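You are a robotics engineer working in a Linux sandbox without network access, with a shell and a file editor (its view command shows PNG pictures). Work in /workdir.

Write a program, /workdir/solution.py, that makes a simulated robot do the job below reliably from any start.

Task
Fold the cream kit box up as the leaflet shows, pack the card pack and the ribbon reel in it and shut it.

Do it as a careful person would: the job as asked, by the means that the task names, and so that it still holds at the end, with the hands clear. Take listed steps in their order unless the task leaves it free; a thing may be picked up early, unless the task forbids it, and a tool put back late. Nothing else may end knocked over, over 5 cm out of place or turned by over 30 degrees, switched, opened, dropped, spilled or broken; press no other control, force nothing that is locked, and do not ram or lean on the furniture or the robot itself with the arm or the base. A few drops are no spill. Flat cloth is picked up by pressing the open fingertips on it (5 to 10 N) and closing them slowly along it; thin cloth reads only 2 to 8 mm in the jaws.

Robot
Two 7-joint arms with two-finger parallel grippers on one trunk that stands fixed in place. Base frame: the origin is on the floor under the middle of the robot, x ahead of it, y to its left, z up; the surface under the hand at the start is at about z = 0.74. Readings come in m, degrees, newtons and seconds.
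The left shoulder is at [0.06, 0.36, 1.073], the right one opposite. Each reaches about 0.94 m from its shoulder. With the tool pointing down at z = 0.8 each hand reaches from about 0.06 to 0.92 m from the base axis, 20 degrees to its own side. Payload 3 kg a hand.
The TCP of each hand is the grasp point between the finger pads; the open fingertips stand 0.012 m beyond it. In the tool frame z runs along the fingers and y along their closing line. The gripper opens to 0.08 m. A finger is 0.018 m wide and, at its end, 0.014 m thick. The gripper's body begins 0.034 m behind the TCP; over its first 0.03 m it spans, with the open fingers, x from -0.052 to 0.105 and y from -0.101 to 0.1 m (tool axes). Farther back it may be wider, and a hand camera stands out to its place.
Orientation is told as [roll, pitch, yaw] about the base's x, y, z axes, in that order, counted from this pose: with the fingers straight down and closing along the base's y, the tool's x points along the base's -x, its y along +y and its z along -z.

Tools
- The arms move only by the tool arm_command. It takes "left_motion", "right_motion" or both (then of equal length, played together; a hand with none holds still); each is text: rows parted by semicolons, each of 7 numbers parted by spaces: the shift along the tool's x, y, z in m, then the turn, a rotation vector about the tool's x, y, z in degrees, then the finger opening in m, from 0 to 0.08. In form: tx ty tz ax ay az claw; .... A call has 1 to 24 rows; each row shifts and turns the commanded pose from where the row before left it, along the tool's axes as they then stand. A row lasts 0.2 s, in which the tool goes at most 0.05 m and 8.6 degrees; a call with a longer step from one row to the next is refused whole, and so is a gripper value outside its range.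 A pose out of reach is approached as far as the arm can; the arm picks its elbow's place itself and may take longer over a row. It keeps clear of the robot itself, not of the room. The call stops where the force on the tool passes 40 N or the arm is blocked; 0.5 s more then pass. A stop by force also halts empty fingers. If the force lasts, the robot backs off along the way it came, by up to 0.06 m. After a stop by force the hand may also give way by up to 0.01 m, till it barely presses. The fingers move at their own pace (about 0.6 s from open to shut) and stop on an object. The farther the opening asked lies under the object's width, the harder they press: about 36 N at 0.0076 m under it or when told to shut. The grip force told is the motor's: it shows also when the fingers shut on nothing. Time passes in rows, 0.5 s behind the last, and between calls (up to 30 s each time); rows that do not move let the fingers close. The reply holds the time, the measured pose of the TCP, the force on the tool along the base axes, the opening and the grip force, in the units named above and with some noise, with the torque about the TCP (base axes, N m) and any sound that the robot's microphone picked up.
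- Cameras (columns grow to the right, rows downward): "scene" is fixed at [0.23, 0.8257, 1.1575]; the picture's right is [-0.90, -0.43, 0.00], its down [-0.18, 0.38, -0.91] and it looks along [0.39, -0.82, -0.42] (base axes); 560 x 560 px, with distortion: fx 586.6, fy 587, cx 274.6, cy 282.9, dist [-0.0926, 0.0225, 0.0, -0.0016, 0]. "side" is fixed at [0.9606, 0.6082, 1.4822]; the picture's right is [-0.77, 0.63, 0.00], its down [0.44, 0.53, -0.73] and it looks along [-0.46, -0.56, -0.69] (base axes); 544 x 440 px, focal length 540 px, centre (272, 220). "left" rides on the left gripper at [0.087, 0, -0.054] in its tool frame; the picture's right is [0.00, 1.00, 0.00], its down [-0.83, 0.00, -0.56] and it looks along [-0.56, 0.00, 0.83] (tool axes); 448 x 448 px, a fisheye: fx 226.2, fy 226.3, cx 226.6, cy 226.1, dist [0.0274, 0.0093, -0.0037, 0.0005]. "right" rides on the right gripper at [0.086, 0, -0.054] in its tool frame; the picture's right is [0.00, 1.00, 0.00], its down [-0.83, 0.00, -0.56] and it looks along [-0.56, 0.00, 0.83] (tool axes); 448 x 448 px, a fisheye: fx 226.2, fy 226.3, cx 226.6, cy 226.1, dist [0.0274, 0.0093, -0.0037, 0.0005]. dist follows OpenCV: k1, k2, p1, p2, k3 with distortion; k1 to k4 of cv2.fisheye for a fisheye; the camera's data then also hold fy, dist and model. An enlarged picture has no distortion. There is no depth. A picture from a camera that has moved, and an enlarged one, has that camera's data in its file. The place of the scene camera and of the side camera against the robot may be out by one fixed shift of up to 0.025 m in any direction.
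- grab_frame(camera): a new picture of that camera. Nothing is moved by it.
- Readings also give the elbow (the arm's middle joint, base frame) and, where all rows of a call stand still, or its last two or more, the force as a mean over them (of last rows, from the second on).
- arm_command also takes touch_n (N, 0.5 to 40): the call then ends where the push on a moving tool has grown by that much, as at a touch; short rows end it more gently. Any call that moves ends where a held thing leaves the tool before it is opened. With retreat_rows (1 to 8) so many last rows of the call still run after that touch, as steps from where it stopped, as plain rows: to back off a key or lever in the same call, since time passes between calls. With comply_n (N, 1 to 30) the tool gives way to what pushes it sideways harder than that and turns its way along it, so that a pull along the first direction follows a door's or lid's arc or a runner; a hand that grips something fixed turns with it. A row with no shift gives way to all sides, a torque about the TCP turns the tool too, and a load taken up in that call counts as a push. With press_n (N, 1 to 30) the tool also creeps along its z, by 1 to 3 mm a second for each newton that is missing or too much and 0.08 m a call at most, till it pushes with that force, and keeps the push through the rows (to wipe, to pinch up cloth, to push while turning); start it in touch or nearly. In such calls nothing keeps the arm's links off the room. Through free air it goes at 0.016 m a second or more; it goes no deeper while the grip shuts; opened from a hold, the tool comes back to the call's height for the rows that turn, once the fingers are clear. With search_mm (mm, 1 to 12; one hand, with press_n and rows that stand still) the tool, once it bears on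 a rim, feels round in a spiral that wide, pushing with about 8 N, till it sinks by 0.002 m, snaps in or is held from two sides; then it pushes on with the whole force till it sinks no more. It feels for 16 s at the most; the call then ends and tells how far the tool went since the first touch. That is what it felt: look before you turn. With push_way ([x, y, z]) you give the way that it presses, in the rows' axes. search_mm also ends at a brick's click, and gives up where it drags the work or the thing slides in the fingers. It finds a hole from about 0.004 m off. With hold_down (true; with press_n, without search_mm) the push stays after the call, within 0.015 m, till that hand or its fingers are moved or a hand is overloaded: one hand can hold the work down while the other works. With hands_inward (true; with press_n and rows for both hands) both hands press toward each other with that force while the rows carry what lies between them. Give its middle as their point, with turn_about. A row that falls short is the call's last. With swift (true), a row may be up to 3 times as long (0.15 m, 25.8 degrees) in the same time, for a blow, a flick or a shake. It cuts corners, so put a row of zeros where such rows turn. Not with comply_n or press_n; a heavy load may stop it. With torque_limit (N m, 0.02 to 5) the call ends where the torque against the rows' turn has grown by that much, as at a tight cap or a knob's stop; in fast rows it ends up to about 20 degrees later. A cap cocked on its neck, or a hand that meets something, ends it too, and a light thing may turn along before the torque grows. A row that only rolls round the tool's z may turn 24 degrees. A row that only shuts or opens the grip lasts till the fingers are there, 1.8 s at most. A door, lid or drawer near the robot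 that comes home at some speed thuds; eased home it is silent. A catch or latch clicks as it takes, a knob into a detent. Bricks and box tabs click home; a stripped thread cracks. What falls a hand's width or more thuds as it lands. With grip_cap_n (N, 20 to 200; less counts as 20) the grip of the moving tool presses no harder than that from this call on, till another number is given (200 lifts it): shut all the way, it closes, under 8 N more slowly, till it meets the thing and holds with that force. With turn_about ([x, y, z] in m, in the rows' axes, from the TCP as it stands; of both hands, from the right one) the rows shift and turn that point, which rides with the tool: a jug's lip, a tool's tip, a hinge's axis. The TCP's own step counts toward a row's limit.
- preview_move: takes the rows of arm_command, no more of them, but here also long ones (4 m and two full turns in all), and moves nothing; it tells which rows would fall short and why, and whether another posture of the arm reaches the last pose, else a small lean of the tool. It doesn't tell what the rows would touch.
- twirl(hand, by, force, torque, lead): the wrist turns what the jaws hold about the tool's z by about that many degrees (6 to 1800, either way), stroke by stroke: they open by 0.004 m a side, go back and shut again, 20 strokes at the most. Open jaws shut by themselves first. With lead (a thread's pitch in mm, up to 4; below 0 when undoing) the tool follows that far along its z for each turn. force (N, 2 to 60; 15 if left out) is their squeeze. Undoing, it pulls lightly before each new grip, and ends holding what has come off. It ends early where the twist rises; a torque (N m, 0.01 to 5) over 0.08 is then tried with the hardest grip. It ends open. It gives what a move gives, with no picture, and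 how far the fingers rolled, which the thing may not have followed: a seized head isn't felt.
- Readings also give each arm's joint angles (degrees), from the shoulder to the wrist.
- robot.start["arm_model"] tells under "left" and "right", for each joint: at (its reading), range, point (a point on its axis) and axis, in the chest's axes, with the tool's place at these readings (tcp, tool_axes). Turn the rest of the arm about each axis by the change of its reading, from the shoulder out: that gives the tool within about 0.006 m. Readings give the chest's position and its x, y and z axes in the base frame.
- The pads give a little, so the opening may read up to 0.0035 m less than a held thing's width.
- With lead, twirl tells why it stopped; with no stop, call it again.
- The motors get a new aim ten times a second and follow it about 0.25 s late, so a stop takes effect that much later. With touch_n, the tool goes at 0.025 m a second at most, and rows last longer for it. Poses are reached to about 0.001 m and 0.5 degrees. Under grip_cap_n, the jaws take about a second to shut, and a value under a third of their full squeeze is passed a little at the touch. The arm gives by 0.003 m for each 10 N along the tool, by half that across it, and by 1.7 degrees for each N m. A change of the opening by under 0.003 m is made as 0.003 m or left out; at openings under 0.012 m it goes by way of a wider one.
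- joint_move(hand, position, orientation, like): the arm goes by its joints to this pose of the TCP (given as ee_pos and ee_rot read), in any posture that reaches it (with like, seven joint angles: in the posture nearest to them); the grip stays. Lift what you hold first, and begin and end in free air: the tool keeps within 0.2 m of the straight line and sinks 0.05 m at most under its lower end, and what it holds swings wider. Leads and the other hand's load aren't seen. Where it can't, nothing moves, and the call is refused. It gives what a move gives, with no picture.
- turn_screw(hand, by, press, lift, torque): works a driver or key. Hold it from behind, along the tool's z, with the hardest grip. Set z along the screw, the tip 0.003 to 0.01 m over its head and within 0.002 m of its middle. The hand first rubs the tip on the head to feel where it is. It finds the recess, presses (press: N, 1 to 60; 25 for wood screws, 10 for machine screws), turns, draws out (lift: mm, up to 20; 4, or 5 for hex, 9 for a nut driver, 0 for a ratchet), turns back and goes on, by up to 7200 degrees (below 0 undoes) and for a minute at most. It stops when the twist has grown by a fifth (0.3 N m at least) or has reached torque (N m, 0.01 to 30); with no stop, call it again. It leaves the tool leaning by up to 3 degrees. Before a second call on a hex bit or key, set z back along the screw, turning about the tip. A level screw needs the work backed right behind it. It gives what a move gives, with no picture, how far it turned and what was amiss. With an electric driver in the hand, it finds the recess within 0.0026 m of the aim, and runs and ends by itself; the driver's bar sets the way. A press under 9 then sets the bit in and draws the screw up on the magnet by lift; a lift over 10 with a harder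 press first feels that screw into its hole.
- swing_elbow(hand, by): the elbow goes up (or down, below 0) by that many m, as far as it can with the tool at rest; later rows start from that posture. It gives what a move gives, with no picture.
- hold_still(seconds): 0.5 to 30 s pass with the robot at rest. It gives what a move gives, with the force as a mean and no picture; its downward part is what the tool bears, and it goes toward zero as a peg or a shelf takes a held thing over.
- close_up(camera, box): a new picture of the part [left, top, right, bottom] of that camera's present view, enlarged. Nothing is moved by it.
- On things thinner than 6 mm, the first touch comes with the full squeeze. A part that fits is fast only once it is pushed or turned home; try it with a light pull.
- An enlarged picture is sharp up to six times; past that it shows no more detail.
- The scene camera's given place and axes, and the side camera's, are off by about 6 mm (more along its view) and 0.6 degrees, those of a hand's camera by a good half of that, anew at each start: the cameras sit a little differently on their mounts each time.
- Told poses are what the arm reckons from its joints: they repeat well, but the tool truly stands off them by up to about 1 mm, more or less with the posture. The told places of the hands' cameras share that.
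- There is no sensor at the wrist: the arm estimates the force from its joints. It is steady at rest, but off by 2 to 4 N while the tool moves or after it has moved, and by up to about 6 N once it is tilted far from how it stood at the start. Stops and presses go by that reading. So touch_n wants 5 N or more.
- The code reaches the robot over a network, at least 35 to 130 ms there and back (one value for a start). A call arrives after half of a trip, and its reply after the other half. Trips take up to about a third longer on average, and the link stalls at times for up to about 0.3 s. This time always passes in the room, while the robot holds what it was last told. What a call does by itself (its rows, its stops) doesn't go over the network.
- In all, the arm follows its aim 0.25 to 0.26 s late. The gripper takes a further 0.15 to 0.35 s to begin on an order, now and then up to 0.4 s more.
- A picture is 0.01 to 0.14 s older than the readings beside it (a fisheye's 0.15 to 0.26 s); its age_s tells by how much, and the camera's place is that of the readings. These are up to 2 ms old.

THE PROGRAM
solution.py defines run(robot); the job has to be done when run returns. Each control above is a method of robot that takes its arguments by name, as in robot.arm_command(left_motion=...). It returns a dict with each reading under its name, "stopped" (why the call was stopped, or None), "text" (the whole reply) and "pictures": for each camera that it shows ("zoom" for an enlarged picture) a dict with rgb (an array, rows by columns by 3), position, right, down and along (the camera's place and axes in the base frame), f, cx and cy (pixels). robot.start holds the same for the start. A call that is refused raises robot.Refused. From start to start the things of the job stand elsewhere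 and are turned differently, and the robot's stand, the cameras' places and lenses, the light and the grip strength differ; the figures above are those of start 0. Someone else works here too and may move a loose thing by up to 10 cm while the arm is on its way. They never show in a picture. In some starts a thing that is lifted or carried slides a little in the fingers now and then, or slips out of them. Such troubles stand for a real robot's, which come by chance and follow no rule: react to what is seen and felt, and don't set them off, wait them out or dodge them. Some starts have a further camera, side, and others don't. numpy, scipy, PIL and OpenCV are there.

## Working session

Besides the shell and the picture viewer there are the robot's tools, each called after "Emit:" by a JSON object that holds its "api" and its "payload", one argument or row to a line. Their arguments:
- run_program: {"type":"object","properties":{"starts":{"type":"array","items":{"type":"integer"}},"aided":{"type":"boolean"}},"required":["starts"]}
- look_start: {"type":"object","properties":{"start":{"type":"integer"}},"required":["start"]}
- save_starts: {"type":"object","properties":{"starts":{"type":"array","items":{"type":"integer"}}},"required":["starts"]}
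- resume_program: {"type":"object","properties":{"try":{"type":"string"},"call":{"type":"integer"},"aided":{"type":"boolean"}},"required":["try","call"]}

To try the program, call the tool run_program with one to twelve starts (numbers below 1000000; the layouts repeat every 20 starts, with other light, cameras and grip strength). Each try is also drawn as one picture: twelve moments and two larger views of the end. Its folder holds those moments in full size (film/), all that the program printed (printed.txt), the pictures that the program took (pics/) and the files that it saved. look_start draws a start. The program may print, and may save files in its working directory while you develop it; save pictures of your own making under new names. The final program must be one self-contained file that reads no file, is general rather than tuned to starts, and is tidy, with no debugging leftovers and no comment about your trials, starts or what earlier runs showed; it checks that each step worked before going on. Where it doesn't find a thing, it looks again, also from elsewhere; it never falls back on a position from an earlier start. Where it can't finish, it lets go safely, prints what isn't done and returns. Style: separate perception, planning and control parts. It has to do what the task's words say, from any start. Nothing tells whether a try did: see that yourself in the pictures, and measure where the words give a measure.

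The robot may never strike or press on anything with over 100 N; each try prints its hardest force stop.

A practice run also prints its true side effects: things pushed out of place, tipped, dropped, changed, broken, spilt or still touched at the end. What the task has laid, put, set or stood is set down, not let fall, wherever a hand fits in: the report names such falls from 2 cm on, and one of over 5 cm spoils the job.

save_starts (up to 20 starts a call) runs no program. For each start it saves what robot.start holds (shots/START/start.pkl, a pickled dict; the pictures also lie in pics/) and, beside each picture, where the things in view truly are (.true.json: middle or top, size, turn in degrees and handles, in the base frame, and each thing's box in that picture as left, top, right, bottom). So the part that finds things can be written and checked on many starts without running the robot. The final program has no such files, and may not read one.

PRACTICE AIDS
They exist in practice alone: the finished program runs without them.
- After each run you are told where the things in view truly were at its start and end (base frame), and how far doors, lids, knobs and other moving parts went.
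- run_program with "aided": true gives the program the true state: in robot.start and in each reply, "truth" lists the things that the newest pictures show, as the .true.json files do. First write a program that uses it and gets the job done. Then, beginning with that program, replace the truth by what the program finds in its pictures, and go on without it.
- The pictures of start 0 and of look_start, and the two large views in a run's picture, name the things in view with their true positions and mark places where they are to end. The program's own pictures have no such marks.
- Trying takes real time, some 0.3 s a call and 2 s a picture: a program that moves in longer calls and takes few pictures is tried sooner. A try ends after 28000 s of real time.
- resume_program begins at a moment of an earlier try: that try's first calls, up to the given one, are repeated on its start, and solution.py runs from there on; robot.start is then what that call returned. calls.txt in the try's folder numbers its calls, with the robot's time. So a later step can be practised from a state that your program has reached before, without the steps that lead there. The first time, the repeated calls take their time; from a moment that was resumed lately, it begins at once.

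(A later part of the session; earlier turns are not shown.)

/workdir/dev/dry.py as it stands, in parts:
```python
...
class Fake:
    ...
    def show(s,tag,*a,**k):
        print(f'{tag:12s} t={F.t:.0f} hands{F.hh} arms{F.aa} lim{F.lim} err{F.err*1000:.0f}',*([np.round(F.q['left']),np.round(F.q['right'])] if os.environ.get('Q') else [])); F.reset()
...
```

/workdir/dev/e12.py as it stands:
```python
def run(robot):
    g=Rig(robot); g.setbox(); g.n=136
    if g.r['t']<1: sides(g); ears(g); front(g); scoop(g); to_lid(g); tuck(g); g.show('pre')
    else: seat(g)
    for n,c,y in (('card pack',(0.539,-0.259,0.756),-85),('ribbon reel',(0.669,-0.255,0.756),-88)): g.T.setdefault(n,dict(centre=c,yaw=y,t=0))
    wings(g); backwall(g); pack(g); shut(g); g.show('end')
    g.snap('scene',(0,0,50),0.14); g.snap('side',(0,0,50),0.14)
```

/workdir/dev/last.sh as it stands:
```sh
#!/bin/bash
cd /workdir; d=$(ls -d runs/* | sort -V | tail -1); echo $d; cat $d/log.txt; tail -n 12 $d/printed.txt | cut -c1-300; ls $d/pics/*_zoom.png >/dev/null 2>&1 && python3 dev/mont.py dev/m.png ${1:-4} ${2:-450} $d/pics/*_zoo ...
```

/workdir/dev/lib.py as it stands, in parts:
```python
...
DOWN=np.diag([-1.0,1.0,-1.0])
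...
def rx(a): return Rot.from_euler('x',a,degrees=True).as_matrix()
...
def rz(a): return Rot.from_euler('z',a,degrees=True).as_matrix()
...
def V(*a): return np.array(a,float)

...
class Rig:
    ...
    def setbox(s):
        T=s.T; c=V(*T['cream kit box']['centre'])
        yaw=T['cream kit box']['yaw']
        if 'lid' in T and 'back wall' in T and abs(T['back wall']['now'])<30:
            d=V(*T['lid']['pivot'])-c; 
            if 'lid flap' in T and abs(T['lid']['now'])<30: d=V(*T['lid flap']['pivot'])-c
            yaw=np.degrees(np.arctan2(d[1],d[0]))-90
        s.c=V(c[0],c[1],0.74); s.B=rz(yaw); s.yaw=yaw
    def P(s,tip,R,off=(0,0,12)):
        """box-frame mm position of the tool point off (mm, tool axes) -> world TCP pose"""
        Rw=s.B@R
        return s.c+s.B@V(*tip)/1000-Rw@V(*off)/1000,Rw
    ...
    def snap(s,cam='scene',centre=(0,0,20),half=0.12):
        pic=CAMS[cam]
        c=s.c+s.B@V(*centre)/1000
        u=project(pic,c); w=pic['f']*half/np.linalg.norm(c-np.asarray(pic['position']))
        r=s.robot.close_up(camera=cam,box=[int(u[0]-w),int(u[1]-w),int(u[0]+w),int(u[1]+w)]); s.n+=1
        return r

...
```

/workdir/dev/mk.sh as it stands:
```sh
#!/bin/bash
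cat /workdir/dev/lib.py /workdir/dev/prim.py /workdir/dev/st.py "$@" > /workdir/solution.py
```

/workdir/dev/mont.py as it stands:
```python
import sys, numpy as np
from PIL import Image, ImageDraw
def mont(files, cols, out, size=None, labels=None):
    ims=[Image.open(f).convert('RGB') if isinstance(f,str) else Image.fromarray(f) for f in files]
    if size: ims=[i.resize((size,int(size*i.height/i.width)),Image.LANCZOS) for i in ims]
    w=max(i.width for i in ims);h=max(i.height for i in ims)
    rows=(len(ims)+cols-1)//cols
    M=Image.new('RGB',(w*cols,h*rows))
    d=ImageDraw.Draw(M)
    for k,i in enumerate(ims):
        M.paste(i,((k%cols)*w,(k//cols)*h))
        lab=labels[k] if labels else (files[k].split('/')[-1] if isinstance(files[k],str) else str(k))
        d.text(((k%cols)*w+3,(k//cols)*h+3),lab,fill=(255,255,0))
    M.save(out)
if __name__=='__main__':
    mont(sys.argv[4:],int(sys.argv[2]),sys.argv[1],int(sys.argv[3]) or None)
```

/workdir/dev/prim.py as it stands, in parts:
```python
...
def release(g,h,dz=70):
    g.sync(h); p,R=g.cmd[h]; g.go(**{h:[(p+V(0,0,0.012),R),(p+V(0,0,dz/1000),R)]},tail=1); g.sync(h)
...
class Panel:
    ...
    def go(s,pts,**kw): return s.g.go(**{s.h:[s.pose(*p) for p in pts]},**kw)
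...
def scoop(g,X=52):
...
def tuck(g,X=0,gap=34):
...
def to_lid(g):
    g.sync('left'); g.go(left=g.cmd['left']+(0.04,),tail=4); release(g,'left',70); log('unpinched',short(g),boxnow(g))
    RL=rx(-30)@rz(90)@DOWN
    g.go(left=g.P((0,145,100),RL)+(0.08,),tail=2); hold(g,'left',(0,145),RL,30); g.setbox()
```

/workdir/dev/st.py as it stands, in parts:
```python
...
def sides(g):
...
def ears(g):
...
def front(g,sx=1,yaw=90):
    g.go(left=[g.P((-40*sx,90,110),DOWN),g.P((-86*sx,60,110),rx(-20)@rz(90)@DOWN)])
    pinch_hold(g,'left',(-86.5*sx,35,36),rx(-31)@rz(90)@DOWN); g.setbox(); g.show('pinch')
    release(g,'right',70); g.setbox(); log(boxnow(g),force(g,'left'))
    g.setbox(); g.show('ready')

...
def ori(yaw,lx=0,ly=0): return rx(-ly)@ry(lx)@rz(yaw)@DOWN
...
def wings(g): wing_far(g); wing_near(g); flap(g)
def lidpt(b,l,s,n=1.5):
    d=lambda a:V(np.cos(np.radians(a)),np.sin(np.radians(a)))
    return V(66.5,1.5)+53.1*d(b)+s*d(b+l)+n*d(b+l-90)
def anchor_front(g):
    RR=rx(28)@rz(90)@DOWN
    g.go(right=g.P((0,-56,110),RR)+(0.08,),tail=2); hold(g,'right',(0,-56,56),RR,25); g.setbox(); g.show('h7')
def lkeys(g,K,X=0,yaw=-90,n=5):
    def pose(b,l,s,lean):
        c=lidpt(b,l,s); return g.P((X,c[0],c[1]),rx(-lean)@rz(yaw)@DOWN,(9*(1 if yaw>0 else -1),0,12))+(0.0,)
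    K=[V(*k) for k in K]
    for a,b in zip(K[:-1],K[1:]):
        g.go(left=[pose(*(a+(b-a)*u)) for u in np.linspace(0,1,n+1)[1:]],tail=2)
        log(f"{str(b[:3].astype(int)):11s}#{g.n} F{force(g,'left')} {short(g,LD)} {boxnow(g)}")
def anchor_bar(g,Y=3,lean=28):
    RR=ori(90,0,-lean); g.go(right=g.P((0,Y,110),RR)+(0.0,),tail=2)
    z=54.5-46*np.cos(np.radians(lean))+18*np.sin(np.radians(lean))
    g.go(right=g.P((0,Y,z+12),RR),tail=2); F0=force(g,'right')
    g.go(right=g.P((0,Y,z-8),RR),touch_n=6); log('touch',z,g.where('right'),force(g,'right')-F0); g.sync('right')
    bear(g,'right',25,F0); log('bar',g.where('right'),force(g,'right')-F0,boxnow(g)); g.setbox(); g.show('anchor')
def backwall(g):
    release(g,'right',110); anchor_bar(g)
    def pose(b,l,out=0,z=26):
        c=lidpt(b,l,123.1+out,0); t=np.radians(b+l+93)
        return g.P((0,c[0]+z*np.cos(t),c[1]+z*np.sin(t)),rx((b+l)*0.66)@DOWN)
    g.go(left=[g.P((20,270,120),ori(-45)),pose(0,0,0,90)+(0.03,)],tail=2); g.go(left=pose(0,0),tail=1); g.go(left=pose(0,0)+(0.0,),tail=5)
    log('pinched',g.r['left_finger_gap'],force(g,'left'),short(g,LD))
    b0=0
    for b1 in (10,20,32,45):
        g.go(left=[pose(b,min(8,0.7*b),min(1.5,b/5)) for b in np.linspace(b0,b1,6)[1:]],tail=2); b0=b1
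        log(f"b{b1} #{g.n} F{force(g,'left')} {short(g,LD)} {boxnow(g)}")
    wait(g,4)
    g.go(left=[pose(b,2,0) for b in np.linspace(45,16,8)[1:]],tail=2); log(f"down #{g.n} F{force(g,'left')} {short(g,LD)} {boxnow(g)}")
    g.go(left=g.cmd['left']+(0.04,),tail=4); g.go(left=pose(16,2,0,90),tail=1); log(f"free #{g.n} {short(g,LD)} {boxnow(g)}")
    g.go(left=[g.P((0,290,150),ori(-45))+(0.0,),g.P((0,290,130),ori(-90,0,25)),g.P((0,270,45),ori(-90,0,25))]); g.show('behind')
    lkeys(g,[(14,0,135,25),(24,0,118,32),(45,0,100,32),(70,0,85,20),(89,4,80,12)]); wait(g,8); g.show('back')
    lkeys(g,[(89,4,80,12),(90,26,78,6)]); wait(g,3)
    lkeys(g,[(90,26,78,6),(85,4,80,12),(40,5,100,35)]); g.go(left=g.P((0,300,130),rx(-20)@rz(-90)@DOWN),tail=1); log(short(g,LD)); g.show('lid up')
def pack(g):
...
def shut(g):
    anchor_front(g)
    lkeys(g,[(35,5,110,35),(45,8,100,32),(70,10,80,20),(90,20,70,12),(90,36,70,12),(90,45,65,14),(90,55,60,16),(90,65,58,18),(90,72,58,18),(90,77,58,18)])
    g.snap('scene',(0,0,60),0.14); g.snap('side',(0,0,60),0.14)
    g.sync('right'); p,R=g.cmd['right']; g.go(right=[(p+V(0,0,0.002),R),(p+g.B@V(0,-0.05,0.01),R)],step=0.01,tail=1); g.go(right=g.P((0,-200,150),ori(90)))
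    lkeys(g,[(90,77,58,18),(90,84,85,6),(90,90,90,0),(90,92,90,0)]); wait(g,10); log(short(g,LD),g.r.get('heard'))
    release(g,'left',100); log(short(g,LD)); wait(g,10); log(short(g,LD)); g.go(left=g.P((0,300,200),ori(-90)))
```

```bash
cd /workdir; dev/last.sh 4 450 | grep -v "^up[0-9]\|^in \|pre \[" | cut -c1-190
```

```text
runs/038_start16
w     #137 F[1.1 8.5 0.9] z17.6 gap9.6 4.5 fw=90.5 wt=57.4 iw=121.1 box[0 0] y5 t0 
z10   #138 F[-0.6  6.1  5.1] z12.3 gap9.1 3.0 fw=90.5 wt=59.6 iw=119.8 box[0 0] y5 t0 
z5    #139 F[-5.4  2.8 15.7] z12.0 gap9.1 3.3 fw=90.5 wt=60.8 iw=118.8 box[0 0] y5 t0 
z1    #140 F[-5.6  2.6 22.4] z11.9 gap9.1 3.2 fw=90.3 wt=64.0 iw=115.7 box[0 0] y5 t0 
z-2   #141 F[-7.7  1.7 26.3] z10.9 gap9.6 4.1 fw=89.8 wt=73.7 iw=106.4 box[0 0] y5 t1 
wait  #142 F[-6.8  1.7 24.3] z10.2 gap9.6 3.9 fw=89.6 wt=80.3 iw=100.1 box[0 0] y5 t1 click, click
open  #143 F[-0.7  0.8  0.3] z10.6 gap30.4 0.2 fw=89.6 wt=79.1 iw=100.0 box[0 0] y5 t0 
up    #144 F[-0.9  0.7 -1.3] z67.6 gap30.4 0.1 fw=89.6 wt=79.1 iw=100.0 box[0 0] y5 t0 
hold right [-55.5 146.4   8.6] F[ 3.9  2.2 13.8] tare[-1.4 -4.1 15.2] box[0 0] y5 t0
h5         #151 t=357 R [-56.1 146.2   8.6] e[0. 0. 0.] F[ 2.5 -1.9 29. ] box[0 0 2] y5 t0
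--- bite right lid wing
rel    #159 uz=[51.9 37.6] F[-2.  -0.6] rlw=17.2 l=0.2 box[1 1] y6 t0
--- sweep right lid wing
90     #161 uz=[ 3.8 34.6] F[ 4.3 -1. ] rlw=71.1 l=0.2 box[-1  0] y6 t6
o151   #163 uz=[-28.4  20.2] F[0.  1.4] rlw=150.0 l=0.2 box[0 1] y6 t0
rel    #164 uz=[34.4 34.3] F[-1.2 -0.1] rlw=89.4 l=0.2 box[0 1] y6 t0
far wing   #165 t=392 L [125.  206.5  90.1] e[-0.3  0.6  0.7] F[0.7 2.5 0.3] box[0 0 2] y6 t0
hold left [ 49.5 228.7  12.8] F[-1.9 -2.6 25.5] tare[-0.3  2.8  1.8] box[-3 -6] y6 t0
h6         #173 t=407 L [ 50.2 234.9  12.8] e[0. 0. 0.] F[-2.2  0.2 27.3] box[0 0 2] y6 t0 | right lid wing=85.8
--- bite left lid wing
rel    #181 uz=[51.9 36. ] F[-0.2 -0.2] llw=16.9 l=-0.0 box[ 4 -1] y6 t0
--- sweep left lid wing
90     #183 uz=[ 2.4 34.7] F[3.2 0. ] llw=87.6 l=-0.0 box[0 0] y7 t0
o151   #185 uz=[-28.7  21.3] F[-0.7  5.6] llw=147.3 l=-0.0 box[0 0] y7 t0
rel    #186 uz=[34.4 34.1] F[-2.2  0.1] llw=87.7 l=-0.0 box[0 0] y7 t0
near wing  #187 t=443 R [-126.6  187.7   90.6] e[-0.7  1.2  1.2] F[ 0.2  2.2 -1.6] box[0 0 2] y7 t0 | right lid wing=84.9
hold right [-16.3 148.3   6.3] F[-2.5 -0.8 27.1] tare[ 0.3 -2.2  0.6] box[-1  1] y7 t0
h7         #194 t=457 R [-14.8 147.2   6.3] e[0. 0. 0.] F[-2.3 -3.1 27.7] box[0 0 2] y7 t0 | right lid wing=83.8
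--- bite lid flap
rel    #203 uz=[51.9 33.7] F[-0.9 -1.2] lf=15.1 l=0.2 box[-2 -3] y5 t0
--- sweep lid flap
90     #205 uz=[ 2.3 34. ] F[ 4.2 -1.4] lf=87.6 l=0.2 box[0 0] y5 t0
o157   #207 uz=[-29.6  17.1] F[2.2 3.2] lf=154.8 l=0.2 box[-1  1] y5 t0
rel    #208 uz=[35.2 33.5] F[ 1.3 -1.3] lf=92.4 l=0.2 box[-1  1] y5 t0
flap       #209 t=495 L [ 45.3 285.6  88. ] e[ 0.5  1.1 -0.1] F[-0.5  3.2 -1.1] box[0 0 2] y5 t0
   stopped stopped in row 1 (right hand): the force on the tool changed by as muc
touch 22.33489885863539 [-0.   3.5 19.3] [0.2 0.6 0. ]
bar [ 0.   2.8 18.7] [ 1.3  4.  26.5] box[ 0 -1] y5 t0
anchor     #215 t=504 R [ 0.1  3.8 18.7] e[0. 0. 0.] F[ 1.2  3.1 26.5] box[0 0 1] y5 t0
pinched 0.0026 [-0.6 -1.9  0.4] bw=0.0 l=-0.0 lf=89.1 llw=87.6* rlw=83.8
b10 #219 F[-0.5 -1.5 -1.7] bw=10.0 l=6.8 lf=84.1 llw=87.6* rlw=83.8 box[-1  0] y5 t0
b20 #220 F[-0.6  3.4 -1. ] bw=15.8 l=13.3 lf=80.0 llw=87.6* rlw=83.8 box[-1  0] y6 t0
b32 #221 F[-1.4  3.   1.1] bw=22.1 l=21.6 lf=73.3 llw=87.6* rlw=83.8 box[-1  0] y6 t0
b45 #222 F[-2.1  2.6  0.1] bw=27.4 l=32.3 lf=65.6 llw=87.6* rlw=83.8 box[-1 -1] y6 t0
down #224 F[0.3 2.6 0.2] bw=7.2 l=14.1 lf=80.7 llw=87.6 rlw=83.8* box[-1 -1] y5 t0
free #226 bw=7.3 l=14.1 lf=80.5 llw=87.6 rlw=83.8* box[-1 -1] y5 t0
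behind     #227 t=533 L [  0.7 271.2  43.7] e[ 0.7  1.2 -1.3] F[-0.1  1.5 -0.8] box[-1 -1  1] y5 t0
[ 24   0 118]#228 F[1.4 5.4 0.2] bw=10.8 l=17.6 lf=83.5 llw=87.6* rlw=83.8 box[-1 -1] y5 t0
[ 45   0 100]#229 F[-0.5  5.6  2. ] bw=1.6 l=59.0 lf=83.5 llw=87.6* rlw=83.8 box[-1 -1] y5 t0
[70  0 85] #230 F[-1.9  3.7  1. ] bw=7.2 l=83.4 lf=83.5 llw=87.6* rlw=83.8 box[-1 -1] y5 t0
[89  4 80] #231 F[-1.6 10.7  6.3] bw=17.2 l=89.0 lf=94.1 llw=87.6* rlw=83.6 box[ 0 -2] y5 t0
back       #232 t=550 L [  1.6  76.5 137. ] e[1.6 2.9 4.3] F[-1.6  7.5  7.1] box[ 0 -2  1] y5 t0
[90 26 78] #233 F[-0.8  0.8  0.7] bw=8.2 l=47.3 lf=93.0 llw=87.7 rlw=83.6* box[ 0 -3] y5 t0
[85  4 80] #235 F[-0.9  0.9 -1.2] bw=8.2 l=47.3 lf=93.0 llw=87.7 rlw=83.6* box[ 0 -3] y5 t0
[ 40   5 100]#236 F[-0.2  1.8 -1.4] bw=2.8 l=26.5 lf=88.2 llw=87.7 rlw=83.6* box[ 0 -3] y5 t0
bw=6.7 l=36.4 lf=75.0 llw=87.7 rlw=83.6*
lid up     #237 t=560 L [  0.7 301.1 129.1] e[ 0.8  1.1 -0.9] F[-0.9  0.4 -0.3] box[ 0 -3  1] y5 t0
card pack 0.0533 [-0.3 -0.6 -2. ]
   stopped stopped in row 1 (right hand): the force on the tool changed by as muc
down [23.7  3.4  7.6] [2.4 0.6 2.1]
[23.4  2.8 11. ] box[0 0] y5 t0
packed     #247 t=580 R [ 23.9   4.  107.5] e[0. 0. 0.] F[ 0.4 -0.8 -0.2] box[0 0 1] y5 t0
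ribbon reel 0.0504 [-1.3 -0.1 -1.9]
   stopped stopped in row 1 (right hand): the force on the tool changed by as muc
down [-36.1   2.9  10.6] [-0.   1.   1.7]
[-35.9   3.   11. ] box[0 0] y5 t0
packed     #256 t=597 R [-36.8   3.3 110.9] e[0. 0. 0.] F[-2.5 -0.3 -0.6] box[0 0 1] y5 t0
hold right [  0.3 -57.1  60.2] F[ 1.8  0.8 25.3] tare[ 0.5 -0.4  0.6] box[0 0] y5 t0
h7         #261 t=606 R [  0.3 -57.1  60.2] e[0. 0. 0.] F[ 2.2  0.4 25.9] box[0 0 2] y5 t0
[ 45   8 100]#262 F[0.1 2.5 0.6] bw=6.8* l=60.6 lf=95.1 llw=87.7 rlw=83.4 box[0 0] y5 t0
[70 10 80] #263 F[-0.7  1.4  1.9] bw=6.8* l=91.6 lf=95.1 llw=87.7 rlw=83.4 box[0 0] y5 t0
[90 20 70] #264 F[-1.4  1.9 -1.6] bw=6.8* l=49.9 lf=93.0 llw=87.7 rlw=84.0 box[ 1 -3] y5 t0
[90 36 70] #265 F[-0.3  1.7  0. ] bw=7.7 l=49.9 lf=93.0 llw=87.7 rlw=84.0* box[ 1 -3] y5 t0
[90 45 65] #266 F[ 0.2  0.9 -0.8] bw=7.7 l=49.9 lf=93.0 llw=87.7 rlw=84.0* box[ 1 -3] y5 t0
[90 55 60] #267 F[-1.4  0.1 -1.1] bw=6.7 l=46.3 lf=93.0* llw=87.7 rlw=84.0 box[ 1 -3] y5 t0
[90 65 58] #268 F[-0.1  1.6 -0.3] bw=6.4 l=45.4 lf=93.0* llw=87.7 rlw=84.0 box[ 1 -3] y5 t0
[90 72 58] #269 F[-0.8  1.3 -1.9] bw=6.4 l=45.4 lf=93.0* llw=87.7 rlw=84.0 box[ 1 -3] y5 t0
[90 77 58] #270 F[ 0.3  1.9 -0.6] bw=6.4 l=45.4 lf=93.0* llw=87.7 rlw=84.0 box[ 1 -3] y5 t0
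[90 84 85] #275 F[ 1.4  0.6 -1.1] bw=4.3 l=40.0 lf=93.0* llw=87.7 rlw=84.0* box[ 0 -2] y5 t0
[90 90 90] #276 F[-0.9 -0.   0.2] bw=4.3 l=40.0 lf=93.0* llw=87.7 rlw=84.0* box[ 0 -2] y5 t0
[90 92 90] #277 F[-2.4  0.1 -0.1] bw=4.3 l=40.0 lf=93.0* llw=87.7 rlw=84.0* box[ 0 -2] y5 t0
bw=4.3 l=40.0 lf=93.0* llw=87.7 rlw=84.0* None
bw=4.3 l=40.0* lf=93.0* llw=87.7 rlw=84.0
bw=4.3 l=40.0* lf=93.0* llw=87.7 rlw=84.0
end        #281 t=660 L [  0.7 299.4 199.2] e[ 0.7 -0.6 -0.8] F[-0.7 -0.8 -0.8] box[ 0 -2  1] y5 t0
```

```bash
cd /workdir; awk '$2>490 && $2<512' runs/038*/calls.txt; python3 - <<'E'
s=open('/workdir/dev/st.py').read()
s=s.replace("    release(g,'right',110); anchor_bar(g)\n    def pose","    def pose")
s=s.replace("t=np.radians(b+l+93)","t=np.radians((b+l)*0.66+90)")
s=s.replace("pose(b,min(8,0.7*b),min(1.5,b/5))","pose(b,min(6,0.5*b),min(1.5,b/5))")
open('/workdir/dev/st.py','w').write(s)
open('/workdir/dev/e12.py','w').write('''def run(robot):
    g=Rig(robot); g.setbox(); g.n=215
    if g.r['t']<1: sides(g); ears(g); front(g); scoop(g); to_lid(g); tuck(g); wings(g); release(g,'right',110); anchor_bar(g); g.show('pre')
    for n,c,y in (('card pack',(0.539,-0.259,0.756),-85),('ribbon reel',(0.669,-0.255,0.756),-88)): g.T.setdefault(n,dict(centre=c,yaw=y,t=0))
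    backwall(g); pack(g); shut(g); g.show('end')
    g.snap('scene',(0,0,50),0.14); g.snap('side',(0,0,50),0.14)
''')
E
dev/mk.sh dev/e12.py; python3 dev/dry.py 16 | tail -7
```

```text
207 490.4 s hold_still
208 493.1 s arm_command
209 494.8 s arm_command
210 496.4 s arm_command
211 498.1 s arm_command
212 499.5 s arm_command
213 501.0 s arm_command
214 502.6 s arm_command
215 504.3 s arm_command
216 507.9 s arm_command
217 509.1 s arm_command
218 511.2 s arm_command
behind       t=496 hands(60, 'bar', 'block') arms(58, 'bar', 'l7') lim(27, 'l', 4) err0
back         t=511 hands(47, 'f-1', 'block') arms(75, 'block', 'l7') lim(33, 'l', 4) err0
lid up       t=521 hands(33, 'f-1', 'block') arms(36, 'block', 'l7') lim(29, 'l', 4) err0
packed       t=538 hands(999,) arms(194, 'w6', 'l7') lim(34, 'r', 4) err0
packed       t=554 hands(999,) arms(170, 'w6', 'bar') lim(52, 'r', 4) err0
h7           t=562 hands(999,) arms(194, 'w6', 'bar') lim(44, 'r', 4) err0
end          t=612 hands(25, 'block', 'block') arms(83, 'block', 'l7') lim(30, 'l', 4) err0
```

Emit:
{"api": "resume_program", "payload": {
  "try": "038_start16",
  "call": 215,
  "aided": true
}}

```text
start 16: the program ran to its end; ended at 612 s after 51 calls; force stops 1, the hardest at 40 N; side effects: kitbox flap is still touched; picture: runs/039_start16/film.png
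truly, at the start (base frame, m): cream kit box middle [0.537, 0.017, 0.741], turned 4.0 degrees; card pack middle [0.539, -0.259, 0.756], turned -85.0 degrees; cream kit box inside top [0.536, 0.019, 0.743], turned 4.0 degrees; ribbon reel middle [0.669, -0.255, 0.756], turned -88.0 degrees; cream kit box right back ear middle [0.643, 0.117, 0.741], turned to 0.0 degrees (shut 90.0, open 0.0); cream kit box right lid wing middle [0.625, 0.208, 0.741], turned to 0.0 degrees (shut 90.0, open 0.0); cream kit box right side middle [0.649, 0.025, 0.741], turned to -0.0 degrees (shut 90.0, open 0.0); cream kit box back wall middle [0.53, 0.11, 0.741], turned to -0.0 degrees (shut 90.0, open 0.0); cream kit box lid middle [0.524, 0.198, 0.741], turned to -0.0 degrees (shut 90.0, open 0.0); leaflet middle [0.888, -0.013, 0.873], turned -93.0 degrees; cream kit box right front ear middle [0.656, -0.067, 0.741], turned to -0.0 degrees (shut 90.0, open 0.0); cream kit box lid flap middle [0.519, 0.281, 0.741], turned to 0.0 degrees (shut 90.0, open 0.0); goods board middle [0.609, -0.257, 0.744], turned -88.0 degrees; cream kit box left back ear middle [0.417, 0.102, 0.741], turned to 0.0 degrees (shut 90.0, open 0.0); cream kit box front wall middle [0.543, -0.076, 0.741], turned to -0.0 degrees (shut 90.0, open 0.0); cream kit box left lid wing middle [0.423, 0.194, 0.741], turned to 0.0 degrees (shut 90.0, open 0.0)
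truly, at the end (base frame, m): cream kit box middle [0.541, 0.002, 0.741], turned 4.0 degrees; card pack middle [0.565, 0.005, 0.751], turned 4.0 degrees; cream kit box inside top [0.541, 0.003, 0.743], turned 4.0 degrees; ribbon reel middle [0.506, 0.003, 0.751], turned -86.0 degrees; cream kit box wall top middle [0.546, -0.062, 0.795], turned to 79.3 degrees (shut 90.0, open 0.0); cream kit box lid flap middle [0.536, 0.074, 0.864], turned to 95.0 degrees (shut 90.0, open 0.0); cream kit box inner wall middle [0.546, -0.058, 0.77], turned to 99.8 degrees (shut 90.0, open 0.0); cream kit box front wall middle [0.546, -0.065, 0.768], turned to 89.6 degrees (shut 90.0, open 0.0); cream kit box lid middle [0.533, 0.107, 0.81], turned to 92.5 degrees (shut 90.0, open 0.0); cream kit box left side middle [0.454, -0.005, 0.768], turned to 88.7 degrees (shut 90.0, open 0.0); cream kit box right lid wing middle [0.619, 0.094, 0.809], turned to 82.9 degrees (shut 90.0, open 0.0); cream kit box right side middle [0.628, 0.008, 0.768], turned to 88.7 degrees (shut 90.0, open 0.0); cream kit box left lid wing middle [0.452, 0.081, 0.809], turned to 87.4 degrees (shut 90.0, open 0.0); cream kit box right back ear middle [0.594, 0.071, 0.769], turned to 85.8 degrees (shut 90.0, open 0.0); cream kit box left back ear middle [0.479, 0.062, 0.769], turned to 86.1 degrees (shut 90.0, open 0.0); cream kit box back wall middle [0.534, 0.094, 0.746], turned to 9.4 degrees (shut 90.0, open 0.0)
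truly, parts that move: cream kit box right back ear turns from 90 (shut) to 0 (open) degrees: 0 at the start, 0 to 88.3 on the way, 85.8 at the end; cream kit box right lid wing turns from 90 (shut) to 0 (open) degrees: 0 at the start, 0 to 150 on the way, 82.9 at the end; cream kit box right side turns from 90 (shut) to 0 (open) degrees: -0 at the start, -0 to 88.8 on the way, 88.7 at the end; cream kit box back wall turns from 90 (shut) to 0 (open) degrees: -0 at the start, -3.2 to 42.9 on the way, 9.4 at the end; cream kit box lid turns from 90 (shut) to 0 (open) degrees: -0 at the start, -0.3 to 93.5 on the way, 92.5 at the end; cream kit box right front ear turns from 90 (shut) to 0 (open) degrees: -0 at the start, -0 to -0 on the way, -0 at the end; cream kit box lid flap turns from 90 (shut) to 0 (open) degrees: 0 at the start, 0 to 154.8 on the way, 95 at the end; cream kit box left back ear turns from 90 (shut) to 0 (open) degrees: 0 at the start, 0 to 92.1 on the way, 86.1 at the end
```

```bash
cd /workdir; dev/last.sh 4 450 | grep -v "^up[0-9]\|^in \|pre \[" | cut -c1-190
```

```text
runs/039_start16
pinched 0.0026 [-1.5 -2.3 -1.4] bw=0.0 l=-0.0 lf=89.2 llw=87.6 rlw=83.8*
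b10 #219 F[-1.1 -5.3 -2.5] bw=9.9 l=4.9 lf=83.6 llw=87.6 rlw=83.8* box[-1  0] y5 t0
b20 #220 F[-2.2 -5.3 -4.8] bw=17.9 l=8.5 lf=79.3 llw=87.6 rlw=83.8* box[-1  0] y5 t0
b32 #221 F[-3.1 -4.4 -4.8] bw=29.3 l=8.6 lf=75.4 llw=87.6 rlw=83.8* box[-1  0] y5 t0
b45 #222 F[-3.9 -2.8 -5.3] bw=42.6 l=8.4 lf=71.4 llw=87.6 rlw=83.8* box[-1  0] y5 t0
down #224 F[-1.3 -1.6 -1. ] bw=17.1 l=0.1 lf=84.1 llw=87.6 rlw=83.8* box[-1  0] y5 t0
free #226 bw=17.1 l=0.1 lf=84.0 llw=87.6 rlw=83.8* box[-1  0] y5 t0
behind     #227 t=533 L [  0.7 270.   44.4] e[ 0.8  0.  -0.6] F[-0.5  1.7 -1. ] box[-1 -1  1] y5 t0
[ 24   0 118]#228 F[-0.4  9.2  2.1] bw=22.4 l=1.6 lf=86.9 llw=87.6 rlw=83.8* box[ 0 -1] y5 t0
[ 45   0 100]#229 F[1.  5.4 1.5] bw=1.7 l=59.2 lf=86.9 llw=87.6 rlw=83.8* box[ 0 -2] y5 t0
[70  0 85] #230 F[-0.   2.8  0.8] bw=7.7 l=83.0 lf=86.9 llw=87.6 rlw=83.8* box[ 0 -2] y5 t0
[89  4 80] #231 F[-1.2 10.6  8.8] bw=17.2 l=89.0 lf=95.4 llw=87.6* rlw=83.5 box[ 0 -3] y5 t0
back       #232 t=550 L [  1.6  74.9 136.9] e[1.6 1.3 4.3] F[-0.9  7.3  9.9] box[ 0 -3  1] y5 t0
[90 26 78] #233 F[ 0.6  0.7 -0.1] bw=11.9 l=47.4 lf=93.0 llw=87.6 rlw=83.5* box[ 0 -4] y5 t0
[85  4 80] #235 F[-0.5  1.4  0.1] bw=11.9 l=47.4 lf=93.0 llw=87.6 rlw=83.5* box[ 0 -4] y5 t0
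[ 40   5 100]#236 F[-0.6  1.6 -1.7] bw=3.3 l=26.5 lf=88.0 llw=87.6 rlw=83.5* box[ 0 -4] y5 t0
bw=8.8 l=36.5 lf=75.0 llw=87.6 rlw=83.5*
lid up     #237 t=560 L [ -0.6 299.5 130. ] e[-0.6 -0.4  0. ] F[-1.2  0.4 -1.8] box[ 0 -3  1] y5 t0
card pack 0.0533 [ 0.1 -1.4 -1.4]
   stopped stopped in row 1 (right hand): the force on the tool changed by as muc
down [24.6  3.6  8. ] [0.9 0.5 2.6]
[24.3  3.  11. ] box[0 1] y5 t0
packed     #247 t=580 R [ 24.3   1.8 107.7] e[0. 0. 0.] F[ 0.7 -0.1 -0.6] box[0 0 1] y5 t0
ribbon reel 0.0504 [-0.5 -1.  -1.8]
   stopped stopped in row 1 (right hand): the force on the tool changed by as muc
down [-36.    3.6  10.6] [ 0.7 -1.8  1.4]
[-34.8   3.9  11. ] box[0 0] y5 t0
packed     #256 t=597 R [-35.8   4.  110.5] e[0. 0. 0.] F[-0.9 -1.2  0.1] box[0 0 1] y5 t0
hold right [ -0.5 -56.6  60.5] F[ 1.   2.7 24. ] tare[ 0.8 -0.7  0.3] box[0 0] y5 t1
h7         #261 t=606 R [ -0.5 -56.6  60.5] e[0. 0. 0.] F[ 1.9  2.  24.3] box[0 0 2] y5 t1
[ 45   8 100]#262 F[ 0.1  3.6 -0.1] bw=9.0* l=64.2 lf=88.3 llw=87.6 rlw=83.4 box[0 0] y5 t0
[70 10 80] #263 F[1.2 1.7 1.1] bw=9.0* l=91.5 lf=88.3 llw=87.6 rlw=83.4 box[0 0] y5 t0
ABORT stopped in row 6 (right hand): the force on the tool passed its limit at 40 N (the readings are from after the stop); the commanded pose is now the measured one [13.9, 15.0, 14.5, 132.
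abort      #264 t=612 L [  5.1  72.6 132.2] e[ 5.1 20.  13.1] F[-1.9  2.8  5.2] R [  0.8 -61.9  58.2] e[ 1.2 -5.1 -2.2] F[ 0.9  0.3 -1.1] box[  3 -11   1] y4 t0
```

```bash
cd /workdir; python3 - <<'E'
s=open('/workdir/dev/st.py').read()
s=s.replace('''    def pose(b,l,s,lean):
        c=lidpt(b,l,s); return''','''    def pose(b,l,s,lean):
        c=lidpt(b,l,s)
        if b+l+lean<90: c=lidpt(b,l,123.1)-(123.1-s)*V(np.sin(np.radians(lean)),np.cos(np.radians(lean)))
        return''')
s=s.replace("g.P((0,270,45),ori(-90,0,25))]); g.show('behind')","g.P((0,260,38),ori(-90,0,35))]); g.show('behind')")
s=s.replace("[(14,0,124,0),(24","[(14,0,124,0),(24").replace("lkeys(g,[(14,0,135,25),(24,0,118,32),(45,0,100,32),(70,0,85,20),(89,4,80,12)])","lkeys(g,[(17,0,103,35),(17,0,103,35),(30,2,105,45),(45,3,107,45),(60,4,100,38),(75,4,88,25),(89,4,80,12)])")
s=s.replace("(85,4,80,12),(40,5,100,35)]); g.go(left=g.P((0,300,130),rx(-20)@rz(-90)@DOWN),tail=1)","(85,4,80,12),(60,4,95,38),(38,2,103,48)]); g.go(left=g.P((0,260,100),ori(-90,0,48)),tail=1)")
s=s.replace("lkeys(g,[(35,5,110,35),(45,8,100,32),(70,10,80,20)","lkeys(g,[(38,2,103,48),(50,8,90,45),(70,10,80,25)")
open('/workdir/dev/st.py','w').write(s)
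E
dev/mk.sh dev/e12.py; python3 dev/dry.py 16 | tail -7
```

```text
behind       t=496 hands(60, 'bar', 'block') arms(58, 'bar', 'l7') lim(27, 'l', 4) err0
back         t=515 hands(47, 'f-1', 'block') arms(75, 'block', 'l7') lim(35, 'l', 4) err0
lid up       t=527 hands(33, 'f-1', 'block') arms(36, 'block', 'l7') lim(34, 'l', 4) err0
packed       t=544 hands(143, 'f-1', 'block') arms(217, 'block', 'l7') lim(34, 'r', 4) err0
packed       t=559 hands(106, 'f-1', 'bar') arms(210, 'w6', 'bar') lim(52, 'r', 4) err0
h7           t=568 hands(133, 'block', 'bar') arms(245, 'w6', 'bar') lim(44, 'r', 4) err0
end          t=618 hands(25, 'block', 'block') arms(83, 'block', 'l7') lim(30, 'l', 4) err0
```

Emit:
{"api": "resume_program", "payload": {
  "try": "038_start16",
  "call": 215,
  "aided": true
}}

```text
start 16: the program ran to its end; ended at 623 s after 57 calls; force stops 1, the hardest at 45 N; side effects: kitbox roll is still touched; kitbox lid is still touched; kitbox flap is still touched; picture: runs/040_start16/film.png
truly, at the start (base frame, m): cream kit box middle [0.537, 0.017, 0.741], turned 4.0 degrees; card pack middle [0.539, -0.259, 0.756], turned -85.0 degrees; cream kit box inside top [0.536, 0.019, 0.743], turned 4.0 degrees; ribbon reel middle [0.669, -0.255, 0.756], turned -88.0 degrees; cream kit box right back ear middle [0.643, 0.117, 0.741], turned to 0.0 degrees (shut 90.0, open 0.0); cream kit box right lid wing middle [0.625, 0.208, 0.741], turned to 0.0 degrees (shut 90.0, open 0.0); cream kit box right side middle [0.649, 0.025, 0.741], turned to -0.0 degrees (shut 90.0, open 0.0); cream kit box back wall middle [0.53, 0.11, 0.741], turned to -0.0 degrees (shut 90.0, open 0.0); cream kit box lid middle [0.524, 0.198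, 0.741], turned to -0.0 degrees (shut 90.0, open 0.0); leaflet middle [0.888, -0.013, 0.873], turned -93.0 degrees; cream kit box right front ear middle [0.656, -0.067, 0.741], turned to -0.0 degrees (shut 90.0, open 0.0); cream kit box lid flap middle [0.519, 0.281, 0.741], turned to 0.0 degrees (shut 90.0, open 0.0); goods board middle [0.609, -0.257, 0.744], turned -88.0 degrees; cream kit box left back ear middle [0.417, 0.102, 0.741], turned to 0.0 degrees (shut 90.0, open 0.0); cream kit box front wall middle [0.543, -0.076, 0.741], turned to -0.0 degrees (shut 90.0, open 0.0); cream kit box left lid wing middle [0.423, 0.194, 0.741], turned to 0.0 degrees (shut 90.0, open 0.0)
truly, at the end (base frame, m): cream kit box middle [0.54, 0.008, 0.741], turned 5.0 degrees; card pack middle [0.564, 0.014, 0.751], turned 5.0 degrees; cream kit box inside top [0.54, 0.01, 0.743], turned 5.0 degrees; ribbon reel middle [0.504, 0.009, 0.751], turned -85.0 degrees; cream kit box lid middle [0.537, 0.041, 0.847], turned to 31.7 degrees (shut 90.0, open 0.0); cream kit box wall top middle [0.546, -0.055, 0.795], turned to 78.4 degrees (shut 90.0, open 0.0); cream kit box inner wall middle [0.545, -0.051, 0.77], turned to 100.6 degrees (shut 90.0, open 0.0); cream kit box front wall middle [0.546, -0.058, 0.768], turned to 89.6 degrees (shut 90.0, open 0.0); cream kit box lid flap middle [0.542, -0.012, 0.892], turned to 74.8 degrees (shut 90.0, open 0.0); cream kit box left lid wing middle [0.456, 0.016, 0.839], turned to 87.6 degrees (shut 90.0, open 0.0); cream kit box right lid wing middle [0.623, 0.031, 0.839], turned to 83.7 degrees (shut 90.0, open 0.0); cream kit box back wall middle [0.534, 0.074, 0.768], turned to 90.5 degrees (shut 90.0, open 0.0); cream kit box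 right back ear middle [0.592, 0.076, 0.769], turned to 90.1 degrees (shut 90.0, open 0.0); cream kit box left back ear middle [0.477, 0.066, 0.769], turned to 90.1 degrees (shut 90.0, open 0.0); cream kit box left side middle [0.453, 0.001, 0.768], turned to 88.7 degrees (shut 90.0, open 0.0); cream kit box right side middle [0.627, 0.016, 0.768], turned to 88.7 degrees (shut 90.0, open 0.0)
truly, parts that move: cream kit box right back ear turns from 90 (shut) to 0 (open) degrees: 0 at the start, 0 to 90.6 on the way, 90.1 at the end; cream kit box right lid wing turns from 90 (shut) to 0 (open) degrees: 0 at the start, 0 to 83.8 on the way, 83.7 at the end; cream kit box right side turns from 90 (shut) to 0 (open) degrees: -0 at the start, -0 to 88.7 on the way, 88.7 at the end; cream kit box back wall turns from 90 (shut) to 0 (open) degrees: -0 at the start, -0 to 90.6 on the way, 90.5 at the end; cream kit box lid turns from 90 (shut) to 0 (open) degrees: -0 at the start, -0 to 33.6 on the way, 31.7 at the end; cream kit box right front ear turns from 90 (shut) to 0 (open) degrees: -0 at the start, -0 to 89.9 on the way, 89.6 at the end; cream kit box lid flap turns from 90 (shut) to 0 (open) degrees: 0 at the start, 0 to 92.4 on the way, 74.8 at the end; cream kit box left back ear turns from 90 (shut) to 0 (open) degrees: 0 at the start, 0 to 90.6 on the way, 90.1 at the end
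```

```bash
cd /workdir; dev/last.sh 4 450 | grep -v "^up[0-9]\|^in \|pre \[" | cut -c1-190 | tail -n +8
```

```text
free #226 bw=17.3 l=0.1 lf=83.7 llw=87.6 rlw=83.8* box[-1  0] y5 t0
behind     #227 t=533 L [  0.7 259.3  37.6] e[ 0.7 -0.7 -0.4] F[-0.5  2.  -1. ] box[-1 -1  1] y5 t0
[ 17   0 103]#228 F[ 0.7  0.8 -0.7] bw=17.3 l=0.1 lf=83.7 llw=87.6 rlw=83.8* box[-1 -1] y5 t0
[ 30   2 105]#229 F[-1.   2.8 -0.6] bw=28.7 l=3.4 lf=83.7 llw=87.6 rlw=83.8* box[-1 -1] y5 t0
[ 45   3 107]#230 F[ 0.2  4.  -2.2] bw=41.5 l=7.4 lf=83.7 llw=87.6 rlw=83.8* box[-1 -1] y5 t0
[ 60   4 100]#231 F[ 0.5  2.1 -1.9] bw=56.4 l=8.8 lf=83.7 llw=87.6* rlw=83.8 box[-1 -1] y5 t0
[75  4 88] #232 F[-0.2  2.7 -0.6] bw=71.5 l=8.5 lf=83.7 llw=87.6 rlw=83.8* box[-1 -1] y5 t0
[89  4 80] #233 F[-0.4  1.9 -1. ] bw=85.7 l=8.1 lf=83.7 llw=87.6* rlw=83.8 box[-1 -1] y5 t0
back       #234 t=554 L [ -0.3  74.  132.7] e[-0.3  0.5 -0. ] F[-0.4  2.  -1. ] box[-1 -1  1] y5 t0
[90 26 78] #235 F[-0.7 12.7  3.3] bw=90.5 l=19.6 lf=81.9 llw=87.6* rlw=83.8 box[ 0 -3] y5 t0
[85  4 80] #237 F[ 0.   1.4 -0.2] bw=78.5 l=11.5 lf=81.8 llw=87.6 rlw=83.8* box[ 0 -3] y5 t0
[60  4 95] #238 F[ 0.4  1.8 -1.5] bw=55.7 l=8.6 lf=81.8 llw=87.6 rlw=83.8* box[ 0 -3] y5 t0
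[ 38   2 103]#239 F[-0.1  2.   0.3] bw=45.7 l=7.4 lf=81.8 llw=87.6 rlw=83.8* box[ 0 -3] y5 t0
bw=45.7 l=7.4 lf=81.8 llw=87.6 rlw=83.8*
lid up     #240 t=566 L [ -0.1 260.4  99. ] e[-0.1  0.4 -1. ] F[-0.   2.  -0.6] box[ 0 -3  1] y5 t0
card pack 0.0533 [ 1.  -0.5 -0.7]
   stopped stopped in row 1 (right hand): the force on the tool changed by as muc
down [24.2  4.3  7.6] [-1.2 -0.9  2.6]
[24.3  2.9 11. ] box[0 0] y5 t0
packed     #250 t=586 R [ 24.    4.5 107.5] e[0. 0. 0.] F[-0.4 -0.5 -1.4] box[0 0 1] y5 t0
ribbon reel 0.0504 [ 0.1 -0.5 -0.9]
   stopped stopped in row 1 (right hand): the force on the tool changed by as muc
down [-36.6   3.5  10.6] [-1.   1.6 -0.1]
[-35.9   3.1  11. ] box[0 0] y5 t0
packed     #259 t=603 R [-36.4   3.2 110.7] e[0. 0. 0.] F[-1.  -0.8  0.4] box[0 0 1] y5 t0
hold right [  0.  -56.4  60.5] F[ 1.5  1.4 25.1] tare[0.8 0.8 0.5] box[0 0] y5 t0
h7         #264 t=611 R [  0.  -56.4  60.5] e[0. 0. 0.] F[ 2.3  2.2 25.6] box[0 0 2] y5 t0
[50  8 90] #265 F[-2.   2.9 -1.2] bw=49.4 l=7.1 lf=81.8 llw=87.6 rlw=83.7 box[0 0] y5 t1
[70 10 80] #266 F[-0.4  0.7 -1.5] bw=69.1 l=8.8 lf=81.8 llw=87.6 rlw=83.7 box[0 0] y5 t1
[90 20 70] #267 F[-0.9  2.5 -0.8] bw=90.5 l=17.2 lf=81.8 llw=87.6 rlw=83.7 box[0 0] y5 t1
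[90 36 70] #268 F[-2.3  9.8  6.1] bw=90.5 l=31.3 lf=80.0 llw=87.6 rlw=83.7 box[0 0] y5 t1
[90 45 65] #269 F[-6.4 19.2 19.2] bw=90.6 l=33.6 lf=73.6 llw=87.6 rlw=83.7 box[ 1 -2] y5 t0
ABORT stopped in row 4 (left hand): the force on the tool passed its limit at 45 N (the readings are from after the stop); the commanded pose is now the measured one [15.6, 20.9, 16.2, 129.7
abort      #270 t=623 L [  2.3  35.7 107.1] e[ 2.3  8.7 19.4] F[-0.7  4.3  3.2] R [  1.8 -59.7  61.5] e[ 1.8 -3.9  0.7] F[ 0.9 -1.2  0.8] box[ 3 -5  1] y5 t0
```

```bash
cd /workdir; awk '$2>598 && $2<612' runs/040*/calls.txt; sed -i "s/RR=rx(28)@rz(90)@DOWN/RR=rx(43)@rz(90)@DOWN/; s/hold(g,'right',(0,-56,56),RR,25)/hold(g,'right',(0,-56,56),RR,20)/" dev/st.py
cat > dev/e13.py <<'E'
def run(robot):
    g=Rig(robot); g.setbox(); g.n=259
    shut(g); g.show('end')
    g.snap('scene',(0,0,50),0.14); g.snap('side',(0,0,50),0.14)
E
dev/mk.sh dev/e13.py
```

```text
257 599.1 s arm_command
258 601.1 s arm_command
259 602.6 s arm_command
260 606.0 s arm_command
261 606.8 s arm_command
262 608.1 s arm_command
263 609.7 s arm_command
264 611.4 s arm_command
```

Emit:
{"api": "resume_program", "payload": {
  "try": "040_start16",
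  "call": 259,
  "aided": true
}}

```text
start 16: the program ran to its end; ended at 629 s after 16 calls; force stops 1, the hardest at 42 N; side effects: kitbox roll is still touched; kitbox lid is still touched; kitbox flap is still touched; picture: runs/041_start16/film.png
truly, at the start (base frame, m): cream kit box middle [0.537, 0.017, 0.741], turned 4.0 degrees; card pack middle [0.539, -0.259, 0.756], turned -85.0 degrees; cream kit box inside top [0.536, 0.019, 0.743], turned 4.0 degrees; ribbon reel middle [0.669, -0.255, 0.756], turned -88.0 degrees; cream kit box right back ear middle [0.643, 0.117, 0.741], turned to 0.0 degrees (shut 90.0, open 0.0); cream kit box right lid wing middle [0.625, 0.208, 0.741], turned to 0.0 degrees (shut 90.0, open 0.0); cream kit box right side middle [0.649, 0.025, 0.741], turned to -0.0 degrees (shut 90.0, open 0.0); cream kit box back wall middle [0.53, 0.11, 0.741], turned to -0.0 degrees (shut 90.0, open 0.0); cream kit box lid middle [0.524, 0.198, 0.741], turned to -0.0 degrees (shut 90.0, open 0.0); leaflet middle [0.888, -0.013, 0.873], turned -93.0 degrees; cream kit box right front ear middle [0.656, -0.067, 0.741], turned to -0.0 degrees (shut 90.0, open 0.0); cream kit box lid flap middle [0.519, 0.281, 0.741], turned to 0.0 degrees (shut 90.0, open 0.0); goods board middle [0.609, -0.257, 0.744], turned -88.0 degrees; cream kit box left back ear middle [0.417, 0.102, 0.741], turned to 0.0 degrees (shut 90.0, open 0.0); cream kit box front wall middle [0.543, -0.076, 0.741], turned to -0.0 degrees (shut 90.0, open 0.0); cream kit box left lid wing middle [0.423, 0.194, 0.741], turned to 0.0 degrees (shut 90.0, open 0.0)
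truly, at the end (base frame, m): cream kit box middle [0.539, 0.012, 0.741], turned 5.0 degrees; card pack middle [0.562, 0.018, 0.751], turned 5.0 degrees; ribbon reel middle [0.503, 0.013, 0.751], turned -85.0 degrees; cream kit box wall top middle [0.544, -0.051, 0.795], turned to 79.9 degrees (shut 90.0, open 0.0); cream kit box lid middle [0.538, 0.027, 0.828], turned to 56.5 degrees (shut 90.0, open 0.0); cream kit box lid flap middle [0.543, -0.039, 0.845], turned to 80.9 degrees (shut 90.0, open 0.0); cream kit box inner wall middle [0.544, -0.047, 0.77], turned to 99.2 degrees (shut 90.0, open 0.0); cream kit box front wall middle [0.544, -0.054, 0.768], turned to 89.6 degrees (shut 90.0, open 0.0); cream kit box back wall middle [0.533, 0.078, 0.768], turned to 90.5 degrees (shut 90.0, open 0.0); cream kit box left lid wing middle [0.456, 0.007, 0.813], turned to 87.6 degrees (shut 90.0, open 0.0); cream kit box right lid wing middle [0.622, 0.02, 0.813], turned to 86.7 degrees (shut 90.0, open 0.0); cream kit box left back ear middle [0.476, 0.071, 0.769], turned to 90.0 degrees (shut 90.0, open 0.0); cream kit box right back ear middle [0.591, 0.08, 0.769], turned to 90.0 degrees (shut 90.0, open 0.0); cream kit box left side middle [0.452, 0.005, 0.768], turned to 88.7 degrees (shut 90.0, open 0.0); cream kit box right side middle [0.626, 0.019, 0.768], turned to 88.7 degrees (shut 90.0, open 0.0); goods board middle [0.609, -0.257, 0.744], turned -88.0 degrees
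truly, parts that move: cream kit box right back ear turns from 90 (shut) to 0 (open) degrees: 0 at the start, 0 to 90.1 on the way, 90 at the end; cream kit box right lid wing turns from 90 (shut) to 0 (open) degrees: 0 at the start, 0 to 86.7 on the way, 86.7 at the end; cream kit box right side turns from 90 (shut) to 0 (open) degrees: -0 at the start, -0 to 88.7 on the way, 88.7 at the end; cream kit box back wall turns from 90 (shut) to 0 (open) degrees: -0 at the start, -0 to 90.5 on the way, 90.5 at the end; cream kit box lid turns from 90 (shut) to 0 (open) degrees: -0 at the start, -0 to 56.5 on the way, 56.5 at the end; cream kit box right front ear turns from 90 (shut) to 0 (open) degrees: -0 at the start, -0 to 89.8 on the way, 89.8 at the end; cream kit box lid flap turns from 90 (shut) to 0 (open) degrees: 0 at the start, 0 to 92.4 on the way, 80.9 at the end; cream kit box left back ear turns from 90 (shut) to 0 (open) degrees: 0 at the start, 0 to 90.1 on the way, 90 at the end
```

```bash
cd /workdir; dev/last.sh 4 450 | grep -v "^up[0-9]\|^in \|pre \[" | cut -c1-190
```

```text
runs/041_start16
hold right [ -0.9 -56.2  62.7] F[ 0.2  2.3 22.7] tare[ 1.6 -0.2 -1.4] box[0 0] y5 t0
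h7         #264 t=612 R [ -0.9 -56.2  62.7] e[0. 0. 0.] F[ 1.8  2.1 21.3] box[0 0 2] y5 t0
[50  8 90] #265 F[ 0.4  2.5 -0.5] bw=49.9 l=7.1 lf=81.8 llw=87.6 rlw=83.7 box[0 0] y5 t0
[70 10 80] #266 F[-1.1  1.5 -1.2] bw=69.6 l=8.8 lf=81.8 llw=87.6 rlw=83.7 box[0 0] y5 t0
[90 20 70] #267 F[-2.3  1.5  0.2] bw=90.5 l=17.4 lf=81.8 llw=87.6 rlw=83.7 box[0 0] y5 t1
[90 36 70] #268 F[-1.6  2.5  0.7] bw=90.5 l=33.9 lf=81.8 llw=87.6 rlw=83.7 box[0 0] y5 t1
[90 45 65] #269 F[1.2 2.  2.7] bw=90.5 l=42.9 lf=81.8 llw=87.6 rlw=84.4 box[0 0] y5 t0
[90 55 60] #270 F[-0.9  1.4  1.5] bw=90.5 l=53.4 lf=81.8 llw=87.6 rlw=86.6 box[0 0] y5 t0
[90 65 58] #271 F[-7.8  7.9 18.3] bw=90.5 l=56.3 lf=81.5 llw=87.6 rlw=86.7 box[0 0] y5 t0
[90 72 58] #272 F[-12.3  15.6  32.3] bw=90.5 l=56.5 lf=80.8 llw=87.6 rlw=86.7 box[ 0 -1] y5 t0
ABORT stopped in row 3 (left hand): the force on the tool passed its limit at 42 N (the readings are from after the stop); the commanded pose is now the measured one [11.6, 25.3, 21.2, 129.3
abort      #273 t=629 L [ 1.1 24.4 84.2] e[ 1.1  5.6 17.9] F[-2.1  6.6  5.8] R [  0.7 -58.2  63. ] e[ 1.6 -2.1  0.2] F[-0.7 -3.4  3.2] box[ 2 -2  1] y5 t0
```

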